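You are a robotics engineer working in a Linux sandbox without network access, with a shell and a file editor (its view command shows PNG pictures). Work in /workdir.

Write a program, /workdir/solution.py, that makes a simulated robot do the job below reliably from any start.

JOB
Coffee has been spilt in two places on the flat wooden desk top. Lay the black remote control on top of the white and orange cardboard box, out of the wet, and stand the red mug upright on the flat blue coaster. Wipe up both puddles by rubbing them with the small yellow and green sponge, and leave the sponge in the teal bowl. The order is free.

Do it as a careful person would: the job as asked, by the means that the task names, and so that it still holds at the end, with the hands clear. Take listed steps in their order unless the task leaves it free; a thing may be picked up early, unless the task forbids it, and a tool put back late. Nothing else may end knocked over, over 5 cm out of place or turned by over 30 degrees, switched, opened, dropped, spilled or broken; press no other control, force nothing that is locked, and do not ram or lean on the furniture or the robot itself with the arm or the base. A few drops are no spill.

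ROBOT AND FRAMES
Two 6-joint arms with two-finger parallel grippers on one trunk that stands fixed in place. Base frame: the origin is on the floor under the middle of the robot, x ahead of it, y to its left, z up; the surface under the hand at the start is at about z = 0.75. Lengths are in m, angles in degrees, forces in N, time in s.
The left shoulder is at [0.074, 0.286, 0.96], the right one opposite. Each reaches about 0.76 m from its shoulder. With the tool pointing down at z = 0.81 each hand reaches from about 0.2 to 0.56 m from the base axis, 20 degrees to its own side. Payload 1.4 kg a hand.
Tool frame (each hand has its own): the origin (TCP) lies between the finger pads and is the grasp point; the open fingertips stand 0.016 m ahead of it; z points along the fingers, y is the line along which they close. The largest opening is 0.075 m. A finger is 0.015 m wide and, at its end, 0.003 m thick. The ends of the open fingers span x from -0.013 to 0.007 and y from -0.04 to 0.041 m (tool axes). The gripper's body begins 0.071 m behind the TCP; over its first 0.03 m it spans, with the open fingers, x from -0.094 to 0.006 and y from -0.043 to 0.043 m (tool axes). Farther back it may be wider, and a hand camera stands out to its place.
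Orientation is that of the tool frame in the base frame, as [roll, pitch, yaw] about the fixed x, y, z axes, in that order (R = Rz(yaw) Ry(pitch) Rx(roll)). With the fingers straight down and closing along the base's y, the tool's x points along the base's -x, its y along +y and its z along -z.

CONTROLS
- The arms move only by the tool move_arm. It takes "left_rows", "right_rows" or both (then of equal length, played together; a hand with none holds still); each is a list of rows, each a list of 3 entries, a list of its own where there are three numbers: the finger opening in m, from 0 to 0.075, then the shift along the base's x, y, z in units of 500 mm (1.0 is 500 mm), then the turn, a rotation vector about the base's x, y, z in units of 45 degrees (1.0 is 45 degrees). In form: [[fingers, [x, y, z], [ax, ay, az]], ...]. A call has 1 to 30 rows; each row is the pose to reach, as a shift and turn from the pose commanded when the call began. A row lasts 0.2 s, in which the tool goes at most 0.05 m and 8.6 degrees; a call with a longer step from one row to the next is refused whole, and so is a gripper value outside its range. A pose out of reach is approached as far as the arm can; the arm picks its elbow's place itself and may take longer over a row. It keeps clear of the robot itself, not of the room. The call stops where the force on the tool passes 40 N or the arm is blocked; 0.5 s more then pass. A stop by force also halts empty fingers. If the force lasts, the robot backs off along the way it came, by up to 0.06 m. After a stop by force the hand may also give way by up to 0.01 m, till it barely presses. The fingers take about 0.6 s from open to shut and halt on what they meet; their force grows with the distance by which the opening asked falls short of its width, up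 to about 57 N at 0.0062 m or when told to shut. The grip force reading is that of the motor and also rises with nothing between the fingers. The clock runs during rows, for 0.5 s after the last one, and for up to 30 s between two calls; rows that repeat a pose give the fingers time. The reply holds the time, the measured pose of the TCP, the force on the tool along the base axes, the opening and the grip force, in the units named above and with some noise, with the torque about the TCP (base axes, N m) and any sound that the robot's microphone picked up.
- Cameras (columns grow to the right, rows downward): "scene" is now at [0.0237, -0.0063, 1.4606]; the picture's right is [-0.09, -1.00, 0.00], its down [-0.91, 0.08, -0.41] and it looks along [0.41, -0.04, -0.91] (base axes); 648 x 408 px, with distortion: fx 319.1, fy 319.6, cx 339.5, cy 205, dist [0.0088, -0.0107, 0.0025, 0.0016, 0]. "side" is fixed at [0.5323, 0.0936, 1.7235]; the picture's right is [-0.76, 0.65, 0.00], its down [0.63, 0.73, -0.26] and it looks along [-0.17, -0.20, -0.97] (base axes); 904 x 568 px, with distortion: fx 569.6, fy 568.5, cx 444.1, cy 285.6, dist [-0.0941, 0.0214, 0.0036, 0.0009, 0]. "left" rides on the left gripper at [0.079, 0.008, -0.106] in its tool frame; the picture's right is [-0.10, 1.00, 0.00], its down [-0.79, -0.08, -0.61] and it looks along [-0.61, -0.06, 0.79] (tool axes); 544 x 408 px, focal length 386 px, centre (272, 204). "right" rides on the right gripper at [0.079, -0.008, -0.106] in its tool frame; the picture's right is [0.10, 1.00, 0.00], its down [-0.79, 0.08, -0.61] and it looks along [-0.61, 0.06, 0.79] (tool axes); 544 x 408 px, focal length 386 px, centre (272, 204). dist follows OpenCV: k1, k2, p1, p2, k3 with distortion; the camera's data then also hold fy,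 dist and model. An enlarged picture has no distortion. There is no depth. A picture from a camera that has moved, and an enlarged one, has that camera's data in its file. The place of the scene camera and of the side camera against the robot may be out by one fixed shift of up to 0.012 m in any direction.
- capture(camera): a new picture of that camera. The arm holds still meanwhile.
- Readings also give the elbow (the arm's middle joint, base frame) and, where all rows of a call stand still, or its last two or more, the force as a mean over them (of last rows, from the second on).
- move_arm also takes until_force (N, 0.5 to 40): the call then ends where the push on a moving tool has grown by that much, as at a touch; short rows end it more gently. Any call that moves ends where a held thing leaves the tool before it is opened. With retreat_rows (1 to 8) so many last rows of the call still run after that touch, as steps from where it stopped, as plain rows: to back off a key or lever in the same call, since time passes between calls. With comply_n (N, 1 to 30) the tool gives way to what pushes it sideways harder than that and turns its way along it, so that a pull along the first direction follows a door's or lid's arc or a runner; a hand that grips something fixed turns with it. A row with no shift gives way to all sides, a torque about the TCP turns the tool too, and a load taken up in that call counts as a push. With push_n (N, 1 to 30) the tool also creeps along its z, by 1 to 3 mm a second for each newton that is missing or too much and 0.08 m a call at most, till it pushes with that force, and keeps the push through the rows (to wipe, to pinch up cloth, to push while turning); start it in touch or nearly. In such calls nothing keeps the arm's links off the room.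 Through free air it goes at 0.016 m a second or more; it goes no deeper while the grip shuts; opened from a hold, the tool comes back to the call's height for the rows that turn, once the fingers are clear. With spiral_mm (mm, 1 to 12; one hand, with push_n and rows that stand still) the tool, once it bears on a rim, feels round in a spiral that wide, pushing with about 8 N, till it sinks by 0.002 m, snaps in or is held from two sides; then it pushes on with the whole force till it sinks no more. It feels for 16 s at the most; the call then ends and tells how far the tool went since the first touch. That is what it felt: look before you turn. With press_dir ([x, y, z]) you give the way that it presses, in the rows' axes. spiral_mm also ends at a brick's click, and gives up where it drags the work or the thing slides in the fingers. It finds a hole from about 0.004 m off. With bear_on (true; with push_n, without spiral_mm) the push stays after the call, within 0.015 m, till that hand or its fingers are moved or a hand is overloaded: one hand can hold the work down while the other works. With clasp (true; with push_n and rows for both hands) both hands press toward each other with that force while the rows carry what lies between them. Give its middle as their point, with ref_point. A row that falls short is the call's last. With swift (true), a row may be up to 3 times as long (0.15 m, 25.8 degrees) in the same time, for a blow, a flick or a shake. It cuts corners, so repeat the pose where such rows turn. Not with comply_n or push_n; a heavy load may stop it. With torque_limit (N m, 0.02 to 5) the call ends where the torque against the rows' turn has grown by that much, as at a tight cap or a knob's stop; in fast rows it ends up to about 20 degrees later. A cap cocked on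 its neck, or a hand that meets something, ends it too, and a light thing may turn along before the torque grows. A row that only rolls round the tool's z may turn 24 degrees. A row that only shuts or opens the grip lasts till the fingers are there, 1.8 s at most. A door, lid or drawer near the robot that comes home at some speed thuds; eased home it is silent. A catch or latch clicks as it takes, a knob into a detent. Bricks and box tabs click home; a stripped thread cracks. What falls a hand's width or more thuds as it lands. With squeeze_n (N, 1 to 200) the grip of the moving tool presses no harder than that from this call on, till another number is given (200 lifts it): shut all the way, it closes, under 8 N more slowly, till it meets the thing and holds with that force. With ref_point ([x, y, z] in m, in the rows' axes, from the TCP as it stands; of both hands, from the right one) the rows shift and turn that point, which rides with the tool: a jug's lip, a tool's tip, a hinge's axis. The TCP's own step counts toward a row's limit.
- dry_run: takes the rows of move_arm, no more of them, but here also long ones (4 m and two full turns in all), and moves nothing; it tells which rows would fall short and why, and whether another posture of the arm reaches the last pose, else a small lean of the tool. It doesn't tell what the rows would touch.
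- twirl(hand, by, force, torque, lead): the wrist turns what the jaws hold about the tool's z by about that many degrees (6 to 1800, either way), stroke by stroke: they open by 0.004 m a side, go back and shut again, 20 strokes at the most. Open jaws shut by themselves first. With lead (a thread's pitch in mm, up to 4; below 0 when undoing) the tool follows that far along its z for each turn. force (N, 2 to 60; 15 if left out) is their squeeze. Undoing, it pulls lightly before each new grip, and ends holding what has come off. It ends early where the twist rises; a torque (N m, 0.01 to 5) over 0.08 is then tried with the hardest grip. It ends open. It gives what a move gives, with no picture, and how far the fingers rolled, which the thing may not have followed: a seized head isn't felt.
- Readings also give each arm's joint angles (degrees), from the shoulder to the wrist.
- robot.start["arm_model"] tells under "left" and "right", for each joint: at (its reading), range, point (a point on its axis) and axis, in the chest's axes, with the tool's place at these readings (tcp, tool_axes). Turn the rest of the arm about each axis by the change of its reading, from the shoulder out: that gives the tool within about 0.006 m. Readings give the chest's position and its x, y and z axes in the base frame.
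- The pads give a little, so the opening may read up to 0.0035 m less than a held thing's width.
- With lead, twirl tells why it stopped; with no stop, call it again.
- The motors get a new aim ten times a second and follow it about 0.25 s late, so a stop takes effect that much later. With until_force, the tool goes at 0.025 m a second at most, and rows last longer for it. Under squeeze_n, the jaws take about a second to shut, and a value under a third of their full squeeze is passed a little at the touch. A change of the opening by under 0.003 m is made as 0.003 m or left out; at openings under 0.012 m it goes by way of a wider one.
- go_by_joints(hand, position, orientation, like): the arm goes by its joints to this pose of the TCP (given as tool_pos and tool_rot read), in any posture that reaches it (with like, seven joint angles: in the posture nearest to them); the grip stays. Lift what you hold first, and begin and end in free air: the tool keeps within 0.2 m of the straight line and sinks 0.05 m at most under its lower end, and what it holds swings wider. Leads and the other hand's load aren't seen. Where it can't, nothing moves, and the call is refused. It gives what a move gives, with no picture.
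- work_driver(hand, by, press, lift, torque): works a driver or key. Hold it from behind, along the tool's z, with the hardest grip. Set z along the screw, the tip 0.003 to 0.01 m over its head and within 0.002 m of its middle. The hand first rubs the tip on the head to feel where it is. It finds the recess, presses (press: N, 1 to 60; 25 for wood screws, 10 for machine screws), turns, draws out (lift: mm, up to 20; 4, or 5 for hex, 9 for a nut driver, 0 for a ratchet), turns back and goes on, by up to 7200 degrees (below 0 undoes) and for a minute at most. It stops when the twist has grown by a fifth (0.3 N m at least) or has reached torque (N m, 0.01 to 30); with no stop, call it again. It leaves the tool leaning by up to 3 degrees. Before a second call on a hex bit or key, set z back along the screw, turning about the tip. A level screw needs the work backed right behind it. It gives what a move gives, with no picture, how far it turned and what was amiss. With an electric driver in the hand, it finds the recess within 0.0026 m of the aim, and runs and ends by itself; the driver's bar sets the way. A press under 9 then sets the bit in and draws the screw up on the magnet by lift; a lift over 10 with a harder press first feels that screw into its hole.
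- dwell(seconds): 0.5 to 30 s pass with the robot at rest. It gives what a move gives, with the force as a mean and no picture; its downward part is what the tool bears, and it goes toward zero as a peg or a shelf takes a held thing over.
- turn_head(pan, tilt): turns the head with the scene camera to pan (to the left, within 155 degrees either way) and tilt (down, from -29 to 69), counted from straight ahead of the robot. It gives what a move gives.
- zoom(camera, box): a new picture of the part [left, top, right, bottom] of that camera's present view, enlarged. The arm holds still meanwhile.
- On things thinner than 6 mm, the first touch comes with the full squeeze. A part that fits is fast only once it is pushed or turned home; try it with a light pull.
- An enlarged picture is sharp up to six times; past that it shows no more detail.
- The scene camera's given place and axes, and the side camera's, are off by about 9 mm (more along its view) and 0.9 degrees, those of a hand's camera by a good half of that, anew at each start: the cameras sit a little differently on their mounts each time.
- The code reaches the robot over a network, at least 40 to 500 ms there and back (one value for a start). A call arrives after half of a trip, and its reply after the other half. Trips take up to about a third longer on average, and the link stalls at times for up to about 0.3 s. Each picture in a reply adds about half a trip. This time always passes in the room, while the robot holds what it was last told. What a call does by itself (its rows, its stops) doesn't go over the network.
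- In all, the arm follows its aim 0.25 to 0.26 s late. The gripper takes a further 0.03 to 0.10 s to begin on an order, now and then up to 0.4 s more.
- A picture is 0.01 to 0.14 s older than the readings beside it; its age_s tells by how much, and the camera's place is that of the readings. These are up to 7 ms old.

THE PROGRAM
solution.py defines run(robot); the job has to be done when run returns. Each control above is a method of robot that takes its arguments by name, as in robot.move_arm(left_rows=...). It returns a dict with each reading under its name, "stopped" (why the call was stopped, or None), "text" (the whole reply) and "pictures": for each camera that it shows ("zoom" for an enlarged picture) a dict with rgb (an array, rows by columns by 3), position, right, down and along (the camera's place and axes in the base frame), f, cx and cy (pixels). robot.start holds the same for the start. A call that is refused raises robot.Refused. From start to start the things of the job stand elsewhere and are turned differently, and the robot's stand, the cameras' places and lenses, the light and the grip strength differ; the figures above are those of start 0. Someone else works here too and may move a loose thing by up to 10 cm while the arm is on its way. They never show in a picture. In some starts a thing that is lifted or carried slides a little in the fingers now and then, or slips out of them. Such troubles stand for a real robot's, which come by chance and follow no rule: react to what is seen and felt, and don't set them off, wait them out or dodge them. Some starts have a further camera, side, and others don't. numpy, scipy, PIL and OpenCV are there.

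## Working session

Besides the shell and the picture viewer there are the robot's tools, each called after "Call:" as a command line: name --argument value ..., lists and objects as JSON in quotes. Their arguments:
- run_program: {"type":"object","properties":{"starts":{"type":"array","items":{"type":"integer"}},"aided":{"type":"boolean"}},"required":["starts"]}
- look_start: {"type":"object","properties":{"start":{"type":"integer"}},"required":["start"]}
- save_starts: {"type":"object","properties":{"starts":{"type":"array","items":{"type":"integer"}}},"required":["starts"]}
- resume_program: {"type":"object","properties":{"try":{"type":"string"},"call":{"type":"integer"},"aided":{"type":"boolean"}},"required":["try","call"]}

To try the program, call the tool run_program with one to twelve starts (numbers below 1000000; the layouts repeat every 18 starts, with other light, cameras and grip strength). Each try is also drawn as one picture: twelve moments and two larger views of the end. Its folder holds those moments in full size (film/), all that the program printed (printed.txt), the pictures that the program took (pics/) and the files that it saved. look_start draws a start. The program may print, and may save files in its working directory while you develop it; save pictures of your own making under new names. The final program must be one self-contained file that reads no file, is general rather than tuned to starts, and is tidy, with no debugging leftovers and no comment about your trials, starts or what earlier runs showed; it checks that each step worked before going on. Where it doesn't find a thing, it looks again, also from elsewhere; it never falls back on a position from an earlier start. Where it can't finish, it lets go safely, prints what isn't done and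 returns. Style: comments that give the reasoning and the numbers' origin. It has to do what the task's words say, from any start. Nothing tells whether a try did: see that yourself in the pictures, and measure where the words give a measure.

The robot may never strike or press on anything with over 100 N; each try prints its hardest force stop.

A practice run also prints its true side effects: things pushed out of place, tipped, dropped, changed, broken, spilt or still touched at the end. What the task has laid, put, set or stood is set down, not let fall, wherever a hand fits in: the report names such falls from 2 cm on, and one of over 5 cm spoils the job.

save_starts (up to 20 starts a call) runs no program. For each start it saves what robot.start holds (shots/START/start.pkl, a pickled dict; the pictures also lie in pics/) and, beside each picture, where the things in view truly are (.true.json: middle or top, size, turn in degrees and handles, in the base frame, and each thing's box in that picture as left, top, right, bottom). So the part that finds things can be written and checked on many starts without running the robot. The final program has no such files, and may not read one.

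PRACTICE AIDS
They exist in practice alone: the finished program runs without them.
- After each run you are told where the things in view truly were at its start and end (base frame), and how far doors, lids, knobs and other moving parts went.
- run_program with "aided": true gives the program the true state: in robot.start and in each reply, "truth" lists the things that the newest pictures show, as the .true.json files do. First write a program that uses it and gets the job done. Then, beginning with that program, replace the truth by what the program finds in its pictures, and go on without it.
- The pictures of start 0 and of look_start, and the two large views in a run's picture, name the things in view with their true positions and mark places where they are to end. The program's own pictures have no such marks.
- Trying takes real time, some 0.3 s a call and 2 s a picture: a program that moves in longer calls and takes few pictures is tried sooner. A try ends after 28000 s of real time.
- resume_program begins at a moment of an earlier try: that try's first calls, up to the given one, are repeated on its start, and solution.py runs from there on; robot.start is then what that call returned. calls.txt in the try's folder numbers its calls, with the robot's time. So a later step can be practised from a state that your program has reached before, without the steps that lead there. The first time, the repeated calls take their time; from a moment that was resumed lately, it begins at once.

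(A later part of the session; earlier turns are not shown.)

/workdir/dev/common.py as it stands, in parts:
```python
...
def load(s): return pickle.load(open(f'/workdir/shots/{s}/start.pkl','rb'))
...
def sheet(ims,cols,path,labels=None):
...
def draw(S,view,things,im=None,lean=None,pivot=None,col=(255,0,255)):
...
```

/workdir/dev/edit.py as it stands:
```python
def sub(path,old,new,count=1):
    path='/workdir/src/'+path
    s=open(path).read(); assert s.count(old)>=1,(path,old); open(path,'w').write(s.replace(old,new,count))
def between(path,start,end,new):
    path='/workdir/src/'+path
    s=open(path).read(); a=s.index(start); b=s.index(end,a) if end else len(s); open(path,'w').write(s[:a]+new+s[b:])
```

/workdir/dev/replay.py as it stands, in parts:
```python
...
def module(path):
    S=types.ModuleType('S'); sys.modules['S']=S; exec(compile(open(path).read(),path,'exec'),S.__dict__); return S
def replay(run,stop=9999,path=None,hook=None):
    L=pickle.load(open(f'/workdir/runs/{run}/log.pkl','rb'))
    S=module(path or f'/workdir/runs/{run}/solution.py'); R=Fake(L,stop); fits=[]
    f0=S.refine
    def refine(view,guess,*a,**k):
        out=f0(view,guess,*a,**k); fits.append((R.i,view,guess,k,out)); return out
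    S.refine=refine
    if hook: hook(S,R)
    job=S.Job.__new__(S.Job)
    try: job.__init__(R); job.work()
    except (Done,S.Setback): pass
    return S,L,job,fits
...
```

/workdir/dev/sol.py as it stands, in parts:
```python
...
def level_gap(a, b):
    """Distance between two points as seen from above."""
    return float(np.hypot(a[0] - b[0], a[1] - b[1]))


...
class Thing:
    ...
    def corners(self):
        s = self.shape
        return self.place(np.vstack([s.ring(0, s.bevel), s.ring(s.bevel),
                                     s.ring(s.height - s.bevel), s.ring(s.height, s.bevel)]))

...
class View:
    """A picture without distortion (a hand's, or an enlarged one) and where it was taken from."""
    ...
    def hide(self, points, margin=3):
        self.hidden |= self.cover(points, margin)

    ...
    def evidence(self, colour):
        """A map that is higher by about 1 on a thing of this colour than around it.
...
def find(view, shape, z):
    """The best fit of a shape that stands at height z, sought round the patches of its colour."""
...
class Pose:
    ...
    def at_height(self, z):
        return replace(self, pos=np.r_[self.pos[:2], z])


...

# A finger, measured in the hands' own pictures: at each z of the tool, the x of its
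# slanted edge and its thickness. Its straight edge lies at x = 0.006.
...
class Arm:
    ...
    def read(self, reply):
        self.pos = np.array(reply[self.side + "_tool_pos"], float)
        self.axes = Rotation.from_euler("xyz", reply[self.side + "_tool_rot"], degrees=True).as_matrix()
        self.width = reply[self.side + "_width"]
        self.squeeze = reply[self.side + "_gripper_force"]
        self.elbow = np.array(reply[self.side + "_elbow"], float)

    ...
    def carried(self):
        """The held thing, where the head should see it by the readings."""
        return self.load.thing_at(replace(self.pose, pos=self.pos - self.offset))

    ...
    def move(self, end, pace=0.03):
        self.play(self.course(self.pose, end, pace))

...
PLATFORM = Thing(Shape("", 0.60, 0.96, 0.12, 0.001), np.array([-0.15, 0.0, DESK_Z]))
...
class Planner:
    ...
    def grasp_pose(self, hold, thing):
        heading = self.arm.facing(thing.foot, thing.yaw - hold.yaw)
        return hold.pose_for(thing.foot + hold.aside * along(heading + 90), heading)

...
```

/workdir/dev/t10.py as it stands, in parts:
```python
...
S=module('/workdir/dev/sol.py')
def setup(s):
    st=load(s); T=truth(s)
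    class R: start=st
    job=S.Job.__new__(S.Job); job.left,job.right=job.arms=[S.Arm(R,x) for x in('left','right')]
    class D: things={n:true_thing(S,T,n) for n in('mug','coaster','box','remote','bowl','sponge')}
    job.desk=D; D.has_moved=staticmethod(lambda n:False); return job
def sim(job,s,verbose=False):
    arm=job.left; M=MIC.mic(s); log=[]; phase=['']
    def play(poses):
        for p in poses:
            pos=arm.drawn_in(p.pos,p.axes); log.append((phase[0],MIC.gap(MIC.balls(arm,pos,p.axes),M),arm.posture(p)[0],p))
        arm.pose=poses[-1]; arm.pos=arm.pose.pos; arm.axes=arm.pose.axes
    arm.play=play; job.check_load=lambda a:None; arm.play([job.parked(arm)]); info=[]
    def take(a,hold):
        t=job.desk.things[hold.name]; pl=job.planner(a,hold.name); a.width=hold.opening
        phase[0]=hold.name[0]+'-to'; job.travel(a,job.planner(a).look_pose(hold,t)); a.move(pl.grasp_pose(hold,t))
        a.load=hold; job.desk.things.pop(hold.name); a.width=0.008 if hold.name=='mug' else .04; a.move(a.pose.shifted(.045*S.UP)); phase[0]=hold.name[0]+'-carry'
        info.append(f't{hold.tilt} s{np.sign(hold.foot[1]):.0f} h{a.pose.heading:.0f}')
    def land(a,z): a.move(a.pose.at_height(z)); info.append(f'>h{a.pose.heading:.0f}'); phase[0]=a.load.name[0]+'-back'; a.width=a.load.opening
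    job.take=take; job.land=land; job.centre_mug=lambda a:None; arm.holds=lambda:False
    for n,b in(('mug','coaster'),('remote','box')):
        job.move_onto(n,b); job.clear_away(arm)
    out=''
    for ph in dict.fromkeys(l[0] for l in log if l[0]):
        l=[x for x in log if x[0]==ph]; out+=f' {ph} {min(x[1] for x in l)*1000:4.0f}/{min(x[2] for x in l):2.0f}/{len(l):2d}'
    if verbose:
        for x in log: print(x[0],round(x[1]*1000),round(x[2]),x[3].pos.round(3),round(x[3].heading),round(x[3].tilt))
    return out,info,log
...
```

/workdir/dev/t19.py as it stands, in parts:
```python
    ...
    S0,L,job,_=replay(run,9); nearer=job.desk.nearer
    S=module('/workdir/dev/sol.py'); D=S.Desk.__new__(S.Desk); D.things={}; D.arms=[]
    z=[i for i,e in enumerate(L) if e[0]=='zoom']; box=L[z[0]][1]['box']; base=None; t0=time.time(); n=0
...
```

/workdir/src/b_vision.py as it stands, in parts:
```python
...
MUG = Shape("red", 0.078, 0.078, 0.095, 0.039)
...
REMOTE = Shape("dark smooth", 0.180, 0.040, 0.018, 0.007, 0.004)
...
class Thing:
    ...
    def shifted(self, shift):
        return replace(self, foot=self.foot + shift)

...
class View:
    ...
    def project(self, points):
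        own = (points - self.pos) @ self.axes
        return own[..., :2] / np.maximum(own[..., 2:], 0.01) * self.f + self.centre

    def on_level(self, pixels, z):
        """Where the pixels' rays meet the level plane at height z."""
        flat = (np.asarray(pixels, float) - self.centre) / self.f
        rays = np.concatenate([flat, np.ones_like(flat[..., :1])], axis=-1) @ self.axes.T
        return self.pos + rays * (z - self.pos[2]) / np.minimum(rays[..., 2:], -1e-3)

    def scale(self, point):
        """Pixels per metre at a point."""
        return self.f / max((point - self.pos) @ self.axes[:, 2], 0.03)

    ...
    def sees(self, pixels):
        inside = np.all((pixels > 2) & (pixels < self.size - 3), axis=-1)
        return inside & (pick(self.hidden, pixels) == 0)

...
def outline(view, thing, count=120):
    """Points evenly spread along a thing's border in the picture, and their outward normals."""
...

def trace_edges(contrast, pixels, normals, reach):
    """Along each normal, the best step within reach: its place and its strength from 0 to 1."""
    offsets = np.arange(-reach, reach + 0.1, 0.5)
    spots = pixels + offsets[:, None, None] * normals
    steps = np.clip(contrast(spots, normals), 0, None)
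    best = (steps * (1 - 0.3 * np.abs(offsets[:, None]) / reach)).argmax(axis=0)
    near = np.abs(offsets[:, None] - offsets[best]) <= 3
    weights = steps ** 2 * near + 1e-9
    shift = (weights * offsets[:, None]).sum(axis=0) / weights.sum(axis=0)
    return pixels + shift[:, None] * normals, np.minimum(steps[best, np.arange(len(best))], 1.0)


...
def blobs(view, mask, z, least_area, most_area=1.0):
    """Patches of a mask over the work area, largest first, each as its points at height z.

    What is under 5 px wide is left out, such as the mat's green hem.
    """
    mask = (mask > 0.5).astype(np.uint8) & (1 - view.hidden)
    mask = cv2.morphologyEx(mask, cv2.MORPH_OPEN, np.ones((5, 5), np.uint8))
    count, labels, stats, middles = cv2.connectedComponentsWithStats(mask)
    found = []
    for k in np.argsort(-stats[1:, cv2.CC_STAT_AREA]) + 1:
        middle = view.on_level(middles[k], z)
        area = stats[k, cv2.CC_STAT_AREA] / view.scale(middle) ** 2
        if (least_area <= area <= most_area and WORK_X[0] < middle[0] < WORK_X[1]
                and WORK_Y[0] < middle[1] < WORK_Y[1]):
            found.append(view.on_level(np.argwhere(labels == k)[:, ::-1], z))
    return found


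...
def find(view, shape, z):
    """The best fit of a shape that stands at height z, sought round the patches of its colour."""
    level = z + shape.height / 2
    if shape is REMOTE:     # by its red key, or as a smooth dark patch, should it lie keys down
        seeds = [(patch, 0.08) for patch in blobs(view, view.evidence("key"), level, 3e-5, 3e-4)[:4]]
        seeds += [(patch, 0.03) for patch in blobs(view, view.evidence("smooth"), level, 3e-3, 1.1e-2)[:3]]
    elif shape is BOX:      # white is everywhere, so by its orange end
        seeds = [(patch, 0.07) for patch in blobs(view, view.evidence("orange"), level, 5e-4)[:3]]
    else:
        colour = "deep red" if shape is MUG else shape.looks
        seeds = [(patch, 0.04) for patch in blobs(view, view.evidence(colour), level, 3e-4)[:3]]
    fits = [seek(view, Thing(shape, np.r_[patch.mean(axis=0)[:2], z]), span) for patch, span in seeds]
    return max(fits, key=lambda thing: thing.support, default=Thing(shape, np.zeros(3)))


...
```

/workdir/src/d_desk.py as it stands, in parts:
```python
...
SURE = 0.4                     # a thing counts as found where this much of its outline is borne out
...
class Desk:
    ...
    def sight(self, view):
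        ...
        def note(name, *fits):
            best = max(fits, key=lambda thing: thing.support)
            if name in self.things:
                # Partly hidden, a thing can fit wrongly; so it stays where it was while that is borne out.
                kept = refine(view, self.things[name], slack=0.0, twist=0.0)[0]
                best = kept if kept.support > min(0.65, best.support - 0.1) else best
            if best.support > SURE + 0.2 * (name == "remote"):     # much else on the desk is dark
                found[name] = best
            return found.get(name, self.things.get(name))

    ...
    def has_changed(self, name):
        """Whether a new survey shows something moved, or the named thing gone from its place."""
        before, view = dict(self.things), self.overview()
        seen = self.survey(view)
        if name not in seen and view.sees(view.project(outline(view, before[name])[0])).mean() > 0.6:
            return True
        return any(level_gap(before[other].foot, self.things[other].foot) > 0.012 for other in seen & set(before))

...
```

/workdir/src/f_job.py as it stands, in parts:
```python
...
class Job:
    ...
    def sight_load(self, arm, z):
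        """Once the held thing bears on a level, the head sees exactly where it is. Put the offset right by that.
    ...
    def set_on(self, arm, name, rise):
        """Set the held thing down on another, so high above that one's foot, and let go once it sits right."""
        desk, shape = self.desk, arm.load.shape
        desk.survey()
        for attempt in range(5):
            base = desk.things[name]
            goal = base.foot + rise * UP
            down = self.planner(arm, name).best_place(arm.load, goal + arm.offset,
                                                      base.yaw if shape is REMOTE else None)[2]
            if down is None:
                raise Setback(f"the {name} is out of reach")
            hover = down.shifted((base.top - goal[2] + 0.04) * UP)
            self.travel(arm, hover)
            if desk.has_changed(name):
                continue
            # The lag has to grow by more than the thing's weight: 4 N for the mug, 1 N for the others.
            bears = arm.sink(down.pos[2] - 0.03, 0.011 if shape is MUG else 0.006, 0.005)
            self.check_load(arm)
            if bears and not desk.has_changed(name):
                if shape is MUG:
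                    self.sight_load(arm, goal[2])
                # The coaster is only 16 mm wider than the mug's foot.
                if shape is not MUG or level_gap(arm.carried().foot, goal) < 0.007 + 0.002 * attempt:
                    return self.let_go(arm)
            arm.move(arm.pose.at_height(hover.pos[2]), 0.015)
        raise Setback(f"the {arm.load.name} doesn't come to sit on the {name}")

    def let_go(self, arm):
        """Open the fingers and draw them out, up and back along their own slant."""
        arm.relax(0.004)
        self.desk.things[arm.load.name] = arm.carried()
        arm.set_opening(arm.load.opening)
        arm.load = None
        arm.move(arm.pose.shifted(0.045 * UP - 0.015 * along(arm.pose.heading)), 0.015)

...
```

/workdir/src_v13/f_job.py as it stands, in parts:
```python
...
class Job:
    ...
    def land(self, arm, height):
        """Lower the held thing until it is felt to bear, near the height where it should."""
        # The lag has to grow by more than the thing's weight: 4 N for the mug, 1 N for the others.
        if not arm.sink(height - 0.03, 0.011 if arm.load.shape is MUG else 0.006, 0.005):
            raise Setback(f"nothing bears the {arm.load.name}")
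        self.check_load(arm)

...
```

View /workdir/dev/a.png

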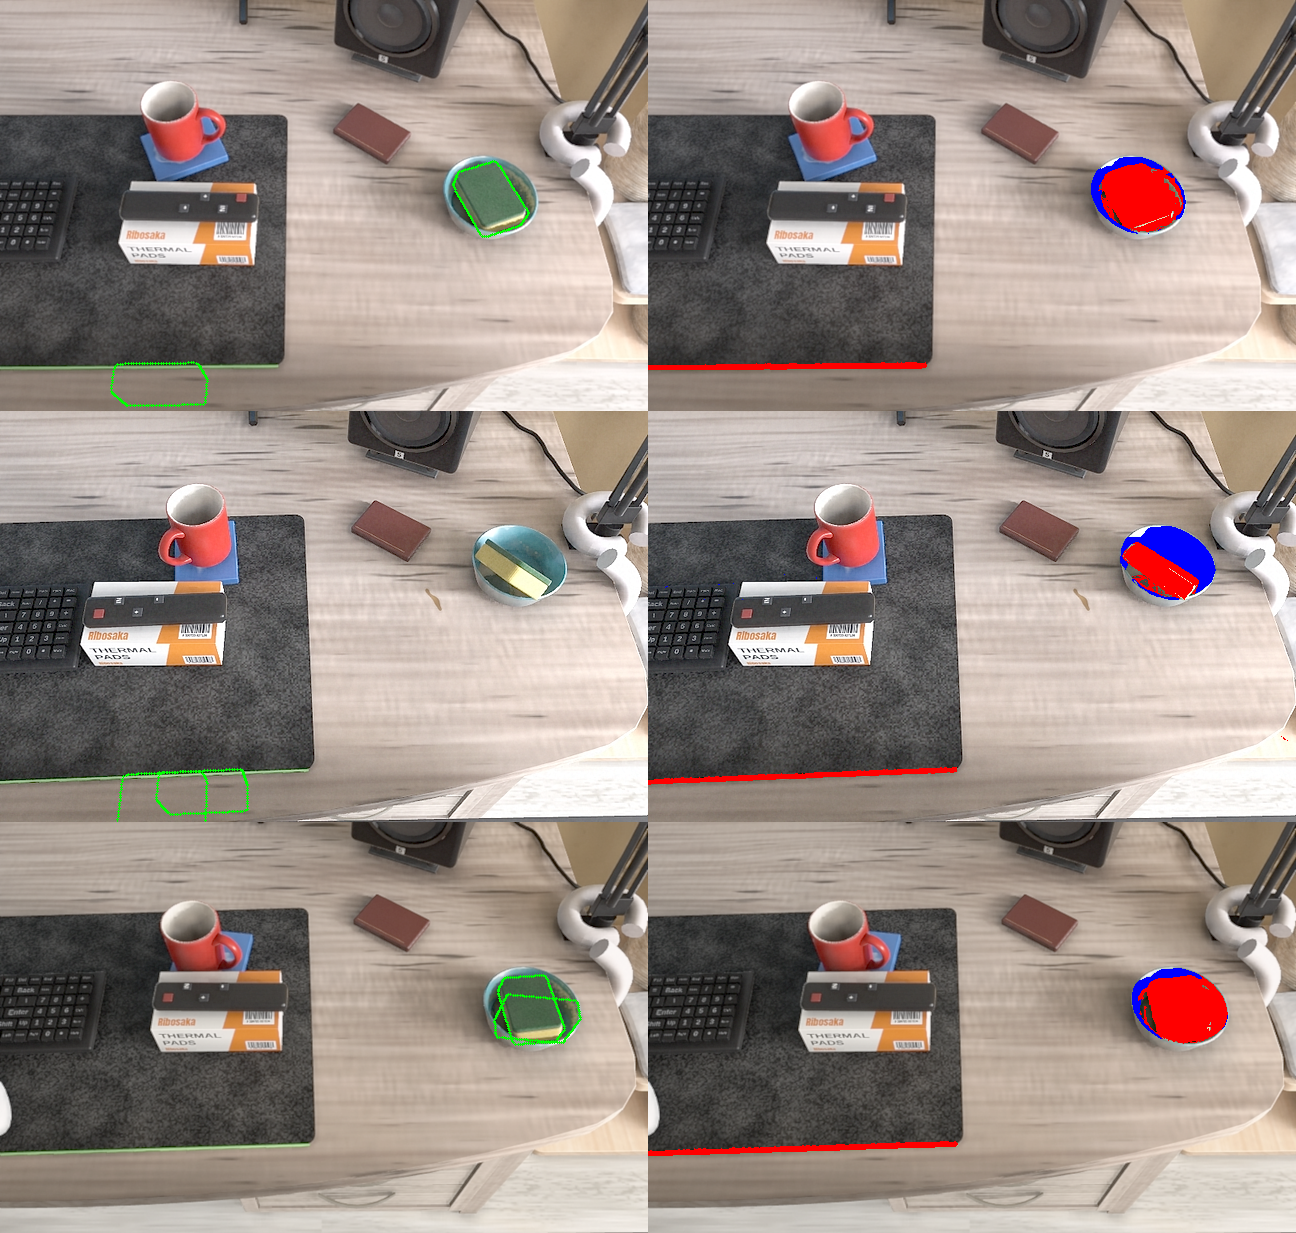

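```bash
cd /workdir/dev; python - <<'E'
from edit import *
sub('b_vision.py','''    What is under 5 px wide is left out, such as the mat's green hem.
    """''','''    Streaks, such as the mat's green hem, are left out: a patch has to be at least half as
    wide as a square of the least area.
    """
    width = max(int(0.55 * np.sqrt(least_area) * view.scale(view.on_level(view.centre, z))) | 1, 3)''')
sub('b_vision.py','cv2.MORPH_OPEN, np.ones((5, 5), np.uint8))','cv2.MORPH_OPEN, np.ones((width, width), np.uint8))')
sub('b_vision.py','level, 3e-3, 1.1e-2)','level, 1.5e-3, 1.1e-2)')
between('f_job.py','                if shape is MUG:\n                    self.sight_load','            arm.move(arm.pose.at_height(hover','''                if shape is MUG:
                    self.sight_load(arm, goal[2])
                elif shape is not REMOTE and arm.carried().foot[2] > base.top - 0.012:     # on the bowl's rim
                    self.sight_load(arm, arm.carried().foot[2])
                # The coaster is only 16 mm wider than the mug's foot; box and bowl leave more play.
                if level_gap(arm.carried().foot, goal) < (0.007 if shape is MUG else 0.012) + 0.002 * attempt:
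                    return self.let_go(arm)
''')
s=open('t10.py').read()
s=s.replace("D.has_moved=staticmethod(lambda n:False); return job","D.has_changed=staticmethod(lambda n:False); D.survey=staticmethod(lambda:0); job.seen=set(); return job")
s=s.replace("def land(a,z): a.move(a.pose.at_height(z)); info","def land(z,*x): a=arm; a.move(a.pose.at_height(z+.03)); info").replace("a.width=a.load.opening\n","a.width=a.load.opening; return True\n")
s=s.replace("job.land=land; job.centre_mug=lambda a:None","arm.sink=land; job.sight_load=lambda a,z:None")
s=s.replace("a.move(pl.grasp_pose(hold,t))\n","info.append(f'L{a.pose.tilt:.0f}'); a.move(pl.grasp_pose(hold,t).shifted(.038*S.UP)); a.move(pl.grasp_pose(hold,t))\n")
open('t10.py','w').write(s)
E
bash build.sh; (python t19.py 013_start{24,25,29,32} | grep -v "miss set() bad {}" > /tmp/a.txt &); python t10.py 2>&1 | tail -22; cat /tmp/a.txt
```

```text
 0  m-to  116/ 8/30 m-carry   57/26/25 m-back   69/ 8/32 r-to  148/ 8/29 r-carry   52/15/20 r-back   45/ 8/33 L10 t56 s-1 h-83 >h11 L20 t35 s0 h-0 >h-90 4s
 1  m-to  117/ 7/26 m-carry   71/13/22 m-back   70/ 8/28 r-to   93/ 8/27 r-carry   33/21/17 r-back   27/ 8/27 L10 t56 s-1 h-55 >h22 L10 t25 s0 h2 >h-71 3s
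 2  m-to  124/ 8/24 m-carry   71/19/21 m-back   85/ 8/30 r-to  144/ 8/27 r-carry   61/15/19 r-back   54/ 8/32 L10 t56 s-1 h-16 >h39 L20 t25 s0 h0 >h-83 4s
 3  m-to  149/ 8/26 m-carry   98/23/22 m-back  116/ 8/27 r-to  131/ 8/25 r-carry  146/16/20 r-back  140/ 8/24 L10 t56 s-1 h-56 >h35 L10 t25 s0 h0 >h76 5s
 4  m-to  128/ 8/29 m-carry   77/26/12 m-back   79/ 8/29 r-to  135/ 8/29 r-carry  139/13/19 r-back  151/ 8/21 L20 t56 s-1 h30 >h8 L30 t40 s0 h7 >h21 2s
 5  m-to  149/ 8/24 m-carry   98/19/27 m-back  107/ 8/30 r-to  131/ 8/27 r-carry  105/13/20 r-back  114/ 8/24 L10 t56 s-1 h-40 >h36 L10 t40 s0 h-0 >h80 5s
 6  m-to  129/ 8/28 m-carry   67/26/23 m-back   86/ 8/27 r-to  164/ 8/29 r-carry   54/14/20 r-back   48/ 8/33 L10 t56 s-1 h-70 >h34 L30 t40 s0 h2 >h-90 5s
 7  m-to   73/ 8/26 m-carry   70/15/19 m-back   74/ 8/26 r-to   93/ 8/27 r-carry   53/19/22 r-back   42/ 8/28 L10 t56 s-1 h37 >h49 L10 t25 s0 h7 >h-90 4s
 8  m-to  119/ 8/28 m-carry   51/24/18 m-back   64/ 8/31 r-to  148/ 8/29 r-carry  154/15/19 r-back  166/ 8/20 L10 t56 s-1 h36 >h24 L20 t35 s0 h-0 >h5 2s
 9  m-to  171/ 8/22 m-carry   78/15/27 m-back   80/ 8/32 r-to  185/ 8/26 r-carry  125/27/19 r-back  131/ 8/20 L20 t56 s-1 h-33 >h19 L20 t40 s0 h-0 >h18 4s
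10  m-to  145/ 8/24 m-carry   81/19/30 m-back   86/ 8/29 r-to  131/ 8/25 r-carry   90/17/21 r-back   97/ 8/24 L10 t56 s-1 h-43 >h42 L10 t25 s0 h0 >h84 5s
11  m-to   68/ 8/28 m-carry   91/28/12 m-back   90/ 8/26 r-to  118/ 8/27 r-carry   99/11/20 r-back  132/ 8/19 L10 t56 s-1 h16 >h46 L30 t35 s0 h3 >h27 2s
12  m-to  115/ 8/25 m-carry   70/26/22 m-back   79/ 8/32 r-to  144/ 8/26 r-carry  103/12/17 r-back  113/ 7/25 L10 t56 s-1 h-51 >h13 L20 t25 s0 h0 >h76 4s
13  m-to  162/ 8/28 m-carry   78/15/23 m-back   80/ 8/33 r-to  185/ 8/28 r-carry   78/21/17 r-back   72/ 8/31 L10 t56 s-1 h40 >h14 L20 t40 s0 h0 >h-70 5s
14  m-to   89/ 8/32 m-carry   48/26/29 m-back   60/ 8/26 r-to   87/ 8/28 r-carry   37/14/21 r-back   33/ 8/29 L10 t50 s-1 h-103 >h33 L20 t25 s0 h1 >h-91 4s
15  m-to  143/ 8/24 m-carry   62/18/28 m-back   76/ 8/31 r-to  185/ 8/28 r-carry  147/12/16 r-back  156/ 7/25 L10 t56 s-1 h-43 >h29 L20 t35 s0 h0 >h71 4s
16  m-to  158/ 8/28 m-carry   66/15/19 m-back   78/ 8/32 r-to  186/ 8/26 r-carry  147/28/16 r-back  151/ 8/21 L10 t56 s-1 h53 >h33 L20 t40 s0 h-0 >h41 4s
17  m-to   91/ 8/28 m-carry   88/14/20 m-back   78/ 8/31 r-to  148/ 8/29 r-carry  129/15/17 r-back  113/ 8/22 L10 t56 s-1 h30 >h17 L20 t35 s0 h-0 >h32 1s
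013_start24 117 miss set() bad {'remote': [-251, 172, -63]} low {'coaster': np.float64(0.45), 'wallet': np.float64(0.65), 'box': np.float64(0.62)}
013_start24 154 miss set() bad {'remote': [-251, 172, -63]} low {'wallet': np.float64(0.65), 'mug': np.float64(0.66), 'box': np.float64(0.59)}
013_start24 240 miss set() bad {'remote': [-251, 172, -63]} low {'wallet': np.float64(0.64), 'mug': np.float64(0.64), 'box': np.float64(0.58), 'sponge': np.float64(0.6), 'bowl': np.float64(0.45)}
013_start24 7 1.6s each
013_start25 5 1.8s each
013_start29 7 1.9s each
013_start32 256 miss set() bad {'sponge': [-6, 7, -24]} low {'wallet': np.float64(0.65), 'sponge': np.float64(0.45)}
013_start32 257 miss set() bad {'sponge': [-6, 7, -24]} low {'wallet': np.float64(0.64), 'sponge': np.float64(0.45)}
013_start32 258 miss set() bad {'sponge': [-6, 7, -24]} low {'wallet': np.float64(0.62), 'sponge': np.float64(0.45)}
013_start32 7 1.8s each
```

```bash
cd /workdir/dev; cat > t20.py <<'E'
from replay import *
S=module('/workdir/dev/sol.py'); ims=[]
f0=S.seek; fits=[]
def seek(v,g,*a): o=f0(v,g,*a); fits.append(o); print(g.foot,o.foot,o.support); return o
S.seek=seek
for run,i in [('013_start24',117)]:
    L=pickle.load(open(f'/workdir/runs/{run}/log.pkl','rb'))
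    v=S.View(L[i][2]['pictures']['zoom']); v.hide(S.PLATFORM.corners()+(.025,0,0)); im=(255*(v.rgb/255.)**.6).astype(np.uint8); im2=im.copy(); im2[v.evidence('smooth')>0]=(255,0,0); im2[v.evidence('key')>0]=(0,0,255)
    S.find(v,S.REMOTE,.75); ims+= [draw(S,v,fits,im,col=(0,255,0)),im2]
sheet(ims,2,'a.png')
E
python t20.py
```

```text
[0.5072 0.2083 0.75  ] [0.5084 0.1284 0.75  ] 0.875
[0.508 0.119 0.75 ] [0.5084 0.1284 0.75  ] 0.875
[ 0.4826 -0.2581  0.75  ] [ 0.4778 -0.2562  0.75  ] 0.30833333333333335
[0.2263 0.3167 0.75  ] [0.2205 0.3043 0.75  ] 0.8679245283018868
```

View /workdir/dev/a.png

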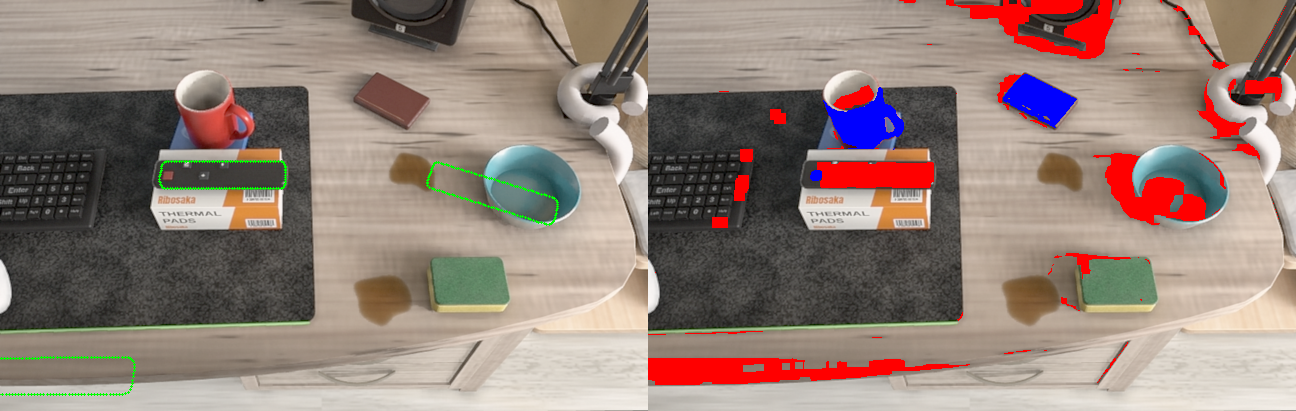

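```bash
cd /workdir/dev; python - <<'E'
from edit import *
sub('b_vision.py','''    return max(fits, key=lambda thing: thing.support, default''','''    if shape is REMOTE:     # much else is dark and has straight edges, so it has to show nearly whole
        fits = [fit for fit in fits if fit.support * share_in_view(view, fit) > 0.62]
    return max(fits, key=lambda thing: thing.support, default''')
sub('b_vision.py','''def trace_edges(''','''def share_in_view(view, thing):
    return view.sees(view.project(outline(view, thing)[0])).mean()


def trace_edges(''')
sub('d_desk.py','''            if best.support > SURE + 0.2 * (name == "remote"):     # much else on the desk is dark''','''            if best.support > SURE:''')
sub('d_desk.py','view.sees(view.project(outline(view, before[name])[0])).mean() > 0.6','share_in_view(view, before[name]) > 0.6')
E
bash build.sh; (python t19.py 013_start{19,20,23,24,25,26} | grep -v "miss set() bad {}" > /tmp/a.txt &); python t19.py 013_start{28,29,30,31,32,33} | grep -v "miss set() bad {}" ; sleep 15; cat /tmp/a.txt; bash mk.sh
```

```text
013_start28 6 2.0s each
013_start29 7 1.9s each
013_start30 7 1.9s each
013_start31 172 miss set() bad {'sponge': [-7, -5, -9]} low {'wallet': np.float64(0.65), 'sponge': np.float64(0.53), 'bowl': np.float64(0.64)}
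013_start31 5 1.8s each
013_start32 256 miss set() bad {'sponge': [-6, 7, -24]} low {'wallet': np.float64(0.65), 'sponge': np.float64(0.45)}
013_start32 257 miss set() bad {'sponge': [-6, 7, -24]} low {'wallet': np.float64(0.64), 'sponge': np.float64(0.45)}
013_start32 258 miss set() bad {'sponge': [-6, 7, -24]} low {'wallet': np.float64(0.62), 'sponge': np.float64(0.45)}
013_start32 7 1.9s each
013_start33 5 1.9s each
013_start19 8 1.8s each
013_start20 6 1.8s each
013_start23 5 2.0s each
013_start24 7 1.7s each
013_start25 5 1.9s each
013_start26 5 1.9s each
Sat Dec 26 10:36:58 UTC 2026
```

Call:
run_program --starts '[19,24,29,30,32,36,39,40,45,52,53,57]' --aided true

```text
start 19: the program ran to its end; ended at 247 s after 172 calls; force stops 0; side effects: none; picture: runs/014_start19/film.png
truly, at the start (base frame, m): remote control middle [0.44, -0.015, 0.76], turned -88.0 degrees; thermal box middle [0.459, 0.183, 0.783], turned -71.0 degrees; mug middle [0.312, 0.164, 0.8], turned -5.0 degrees; printed coaster middle [0.606, 0.127, 0.76], turned -2.0 degrees; sponge middle [0.287, -0.198, 0.766]; food bowl middle [0.503, -0.259, 0.771], turned -8.0 degrees; remote control dimmer key middle [0.435, -0.024, 0.771], slid to -0.0 (shut 0.0, open 0.002); remote control brighter key middle [0.46, -0.005, 0.771], slid to -0.0 (shut 0.0, open 0.002); remote control input key middle [0.485, -0.022, 0.771], slid to -0.0 (shut 0.0, open 0.002); remote control power key middle [0.508, -0.003, 0.771], slid to -0.0 (shut 0.0, open 0.002); lower boom arm middle [0.6, -0.406, 1.029], turned to -0.0 degrees (shut -25.0, open 20.0); upper boom arm middle [0.598, -0.118, 1.251], turned to -0.0 degrees (shut -20.0, open 45.0); black keyboard mute key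 middle [0.4, 0.372, 0.774], slid to -0.0 (shut 0.0, open 0.004); black keyboard number pad enter key middle [0.419, 0.372, 0.774], slid to -0.0 (shut 0.0, open 0.004); black keyboard number pad dot key middle [0.4, 0.391, 0.774], slid to -0.0 (shut 0.0, open 0.004); black keyboard calc key middle [0.438, 0.373, 0.774], slid to -0.0 (shut 0.0, open 0.004)
truly, at the end (base frame, m): remote control middle [0.468, 0.19, 0.823], turned -162.0 degrees; thermal box middle [0.459, 0.183, 0.783], turned -71.0 degrees; mug middle [0.605, 0.143, 0.814], turned 85.0 degrees; printed coaster middle [0.606, 0.127, 0.76], turned -2.0 degrees; sponge middle [0.504, -0.259, 0.78]; food bowl middle [0.503, -0.259, 0.771], turned -8.0 degrees; gamepad right stick middle [0.302, 0.498, 0.799], turned to -0.0 degrees (shut -20.0, open 20.0); gamepad left stick middle [0.293, 0.541, 0.799], turned to -0.0 degrees (shut -20.0, open 20.0); gamepad pause key middle [0.324, 0.525, 0.791], slid to -0.0 (shut 0.0, open 0.002); gamepad middle [0.291, 0.519, 0.773], turned -78.0 degrees; gamepad cross key middle [0.31, 0.568, 0.791], slid to -0.0 (shut 0.0, open 0.002); black keyboard right key middle [0.399, 0.429, 0.774], slid to -0.0 (shut 0.0, open 0.004); black keyboard down key middle [0.398, 0.448, 0.774], slid to -0.0 (shut 0.0, open 0.004); black keyboard number pad zero key middle [0.399, 0.41, 0.774], slid to -0.0 (shut 0.0, open 0.004); black keyboard left key middle [0.398, 0.467, 0.774], slid to -0.0 (shut 0.0, open 0.004); black keyboard number pad dot key middle [0.4, 0.391, 0.774], slid to -0.0 (shut 0.0, open 0.004)
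truly, parts that move: remote control dimmer key slides from 0 (shut) to 2 (open) mm: -0 at the start, -0 to -0 on the way, -0 at the end; remote control brighter key slides from 0 (shut) to 2 (open) mm: -0 at the start, -0 to -0 on the way, -0 at the end; remote control input key slides from 0 (shut) to 2 (open) mm: -0 at the start, -0 to -0 on the way, -0 at the end; remote control power key slides from 0 (shut) to 2 (open) mm: -0 at the start, -0 to -0 on the way, -0 at the end; lower boom arm turns from -25 (shut) to 20 (open) degrees: -0 at the start, -0 to -0 on the way, -0 at the end; upper boom arm turns from -20 (shut) to 45 (open) degrees: -0 at the start, -0 to -0 on the way, -0 at the end; black keyboard mute key slides from 0 (shut) to 4 (open) mm: -0 at the start, -0 to -0 on the way, -0 at the end; black keyboard number pad enter key slides from 0 (shut) to 4 (open) mm: -0 at the start, -0 to -0 on the way, -0 at the end
  STOP 141.1 stopped in row 3 (right hand): the held thing left the tool; the comma
  STOP 180.0 stopped in row 3 (right hand): the held thing left the tool; the comma
  STOP 199.4 stopped in row 4 (right hand): the held thing left the tool; the comma
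  STOP 204.2 stopped in row 4 (right hand): the held thing left the tool; the comma
  STOP 209.0 stopped in row 4 (right hand): the held thing left the tool; the comma
All is done.

start 24: the program ran to its end; ended at 368 s after 261 calls; force stops 0; side effects: none; picture: runs/014_start24/film.png
truly, at the start (base frame, m): remote control middle [0.515, -0.05, 0.76], turned 92.0 degrees; thermal box middle [0.48, 0.12, 0.783], turned -90.0 degrees; mug middle [0.335, 0.176, 0.8], turned 140.0 degrees; printed coaster middle [0.597, 0.146, 0.76], turned 81.0 degrees; sponge middle [0.34, -0.21, 0.766]; food bowl middle [0.481, -0.315, 0.771], turned 23.0 degrees; remote control power key middle [0.447, -0.062, 0.771], slid to -0.0 (shut 0.0, open 0.002); remote control input key middle [0.47, -0.043, 0.771], slid to -0.0 (shut 0.0, open 0.002); remote control brighter key middle [0.495, -0.06, 0.771], slid to -0.0 (shut 0.0, open 0.002); black keyboard mute key middle [0.45, 0.322, 0.774], slid to -0.0 (shut 0.0, open 0.004); black keyboard number pad enter key middle [0.469, 0.322, 0.774], slid to -0.0 (shut 0.0, open 0.004); black keyboard number pad dot key middle [0.45, 0.341, 0.774], slid to -0.0 (shut 0.0, open 0.004); remote control dimmer key middle [0.52, -0.041, 0.771], slid to -0.0 (shut 0.0, open 0.002); black keyboard calc key middle [0.488, 0.323, 0.774], slid to -0.0 (shut 0.0, open 0.004); black keyboard number pad three key middle [0.469, 0.341, 0.774], slid to -0.0 (shut 0.0, open 0.004); black keyboard number pad zero key middle [0.449, 0.36, 0.774], slid to -0.0 (shut 0.0, open 0.004)
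truly, at the end (base frame, m): remote control middle [0.48, 0.117, 0.823], turned -2.0 degrees; thermal box middle [0.479, 0.12, 0.783], turned -90.0 degrees; mug middle [0.576, 0.216, 0.813], turned -81.0 degrees; printed coaster middle [0.597, 0.146, 0.76], turned 81.0 degrees; sponge middle [0.48, -0.313, 0.777]; food bowl middle [0.481, -0.315, 0.771], turned 23.0 degrees; gamepad right stick middle [0.352, 0.448, 0.799], turned to 0.0 degrees (shut -20.0, open 20.0); gamepad left stick middle [0.343, 0.491, 0.799], turned to 0.0 degrees (shut -20.0, open 20.0); gamepad two key middle [0.375, 0.424, 0.79], slid to -0.0 (shut 0.0, open 0.002); gamepad pause key middle [0.374, 0.475, 0.791], slid to -0.0 (shut 0.0, open 0.002); gamepad one key middle [0.38, 0.439, 0.79], slid to -0.0 (shut 0.0, open 0.002); gamepad middle [0.341, 0.469, 0.773], turned -78.0 degrees; gamepad cross key middle [0.36, 0.518, 0.791], slid to -0.0 (shut 0.0, open 0.002); black keyboard right ctrl key middle [0.447, 0.436, 0.774], slid to -0.0 (shut 0.0, open 0.004); black keyboard left key middle [0.448, 0.417, 0.774], slid to -0.0 (shut 0.0, open 0.004); black keyboard fn key middle [0.447, 0.455, 0.774], slid to -0.0 (shut 0.0, open 0.004)
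truly, parts that move: remote control power key slides from 0 (shut) to 2 (open) mm: -0 at the start, -0 to -0 on the way, -0 at the end; remote control input key slides from 0 (shut) to 2 (open) mm: -0 at the start, -0 to -0 on the way, -0 at the end; remote control brighter key slides from 0 (shut) to 2 (open) mm: -0 at the start, -0 to -0 on the way, -0 at the end; black keyboard mute key slides from 0 (shut) to 4 (open) mm: -0 at the start, -0 to -0 on the way, -0 at the end; black keyboard number pad enter key slides from 0 (shut) to 4 (open) mm: -0 at the start, -0 to -0 on the way, -0 at the end; black keyboard number pad dot key slides from 0 (shut) to 4 (open) mm: -0 at the start, -0 to -0 on the way, -0 at the end; remote control dimmer key slides from 0 (shut) to 2 (open) mm: -0 at the start, -0 to -0 on the way, -0 at the end; black keyboard calc key slides from 0 (shut) to 4 (open) mm: -0 at the start, -0 to -0 on the way, -0 at the end
While standing the mug on the coaster: the left hand doesn't find the mug.
While standing the mug on the coaster: the left hand doesn't find the mug.
Not done: standing the mug on the coaster.

start 29: the program ran to its end; ended at 446 s after 269 calls; force stops 0; side effects: none; picture: runs/014_start29/film.png
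truly, at the start (base frame, m): remote control middle [0.579, 0.008, 0.76], turned -87.0 degrees; thermal box middle [0.38, 0.239, 0.783], turned -153.0 degrees; mug middle [0.399, 0.079, 0.8], turned 156.0 degrees; printed coaster middle [0.567, 0.172, 0.76], turned 160.0 degrees; sponge middle [0.282, -0.16, 0.766]; food bowl middle [0.386, -0.316, 0.771], turned -4.0 degrees; black keyboard mute key middle [0.4, 0.372, 0.774], slid to -0.0 (shut 0.0, open 0.004); black keyboard number pad enter key middle [0.419, 0.372, 0.774], slid to -0.0 (shut 0.0, open 0.004); black keyboard calc key middle [0.438, 0.373, 0.774], slid to -0.0 (shut 0.0, open 0.004); remote control dimmer key middle [0.574, -0.001, 0.771], slid to -0.0 (shut 0.0, open 0.002); black keyboard number pad dot key middle [0.4, 0.391, 0.774], slid to -0.0 (shut 0.0, open 0.004); black keyboard plus key middle [0.457, 0.373, 0.774], slid to -0.0 (shut 0.0, open 0.004); black keyboard number pad three key middle [0.419, 0.391, 0.774], slid to -0.0 (shut 0.0, open 0.004); black keyboard number pad six key middle [0.438, 0.392, 0.774], slid to -0.0 (shut 0.0, open 0.004); remote control brighter key middle [0.598, 0.018, 0.771], slid to -0.0 (shut 0.0, open 0.002); black keyboard number pad minus key middle [0.476, 0.374, 0.774], slid to -0.0 (shut 0.0, open 0.004)
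truly, at the end (base frame, m): remote control middle [0.381, 0.224, 0.823], turned -63.0 degrees; thermal box middle [0.38, 0.239, 0.783], turned -153.0 degrees; mug middle [0.546, 0.169, 0.814], turned -160.0 degrees; printed coaster middle [0.567, 0.172, 0.76], turned 160.0 degrees; sponge middle [0.384, -0.32, 0.782]; food bowl middle [0.386, -0.315, 0.771], turned -3.0 degrees; gamepad right stick middle [0.302, 0.498, 0.799], turned to -0.0 degrees (shut -20.0, open 20.0); gamepad two key middle [0.325, 0.474, 0.79], slid to -0.0 (shut 0.0, open 0.002); gamepad one key middle [0.33, 0.489, 0.79], slid to -0.0 (shut 0.0, open 0.002); gamepad left stick middle [0.293, 0.541, 0.799], turned to -0.0 degrees (shut -20.0, open 20.0); gamepad pause key middle [0.324, 0.525, 0.791], slid to -0.0 (shut 0.0, open 0.002); gamepad middle [0.291, 0.519, 0.773], turned -78.0 degrees; gamepad cross key middle [0.31, 0.568, 0.791], slid to -0.0 (shut 0.0, open 0.002); black keyboard right key middle [0.399, 0.429, 0.774], slid to -0.0 (shut 0.0, open 0.004); black keyboard down key middle [0.398, 0.448, 0.774], slid to -0.0 (shut 0.0, open 0.004); black keyboard number pad zero key middle [0.399, 0.41, 0.774], slid to -0.0 (shut 0.0, open 0.004)
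truly, parts that move: black keyboard mute key slides from 0 (shut) to 4 (open) mm: -0 at the start, -0 to -0 on the way, -0 at the end; black keyboard number pad enter key slides from 0 (shut) to 4 (open) mm: -0 at the start, -0 to -0 on the way, -0 at the end; black keyboard calc key slides from 0 (shut) to 4 (open) mm: -0 at the start, -0 to -0 on the way, -0 at the end; remote control dimmer key slides from 0 (shut) to 2 (open) mm: -0 at the start, -0 to -0 on the way, -0 at the end; black keyboard number pad dot key slides from 0 (shut) to 4 (open) mm: -0 at the start, -0 to -0 on the way, -0 at the end; black keyboard plus key slides from 0 (shut) to 4 (open) mm: -0 at the start, -0 to -0 on the way, -0 at the end; black keyboard number pad three key slides from 0 (shut) to 4 (open) mm: -0 at the start, -0 to -0 on the way, -0 at the end; black keyboard number pad six key slides from 0 (shut) to 4 (open) mm: -0 at the start, -0 to -0 on the way, -0 at the end
While standing the mug on the coaster: something has been moved.
  STOP 53.5 stopped in row 5 (left hand): the held thing left the tool; the comman
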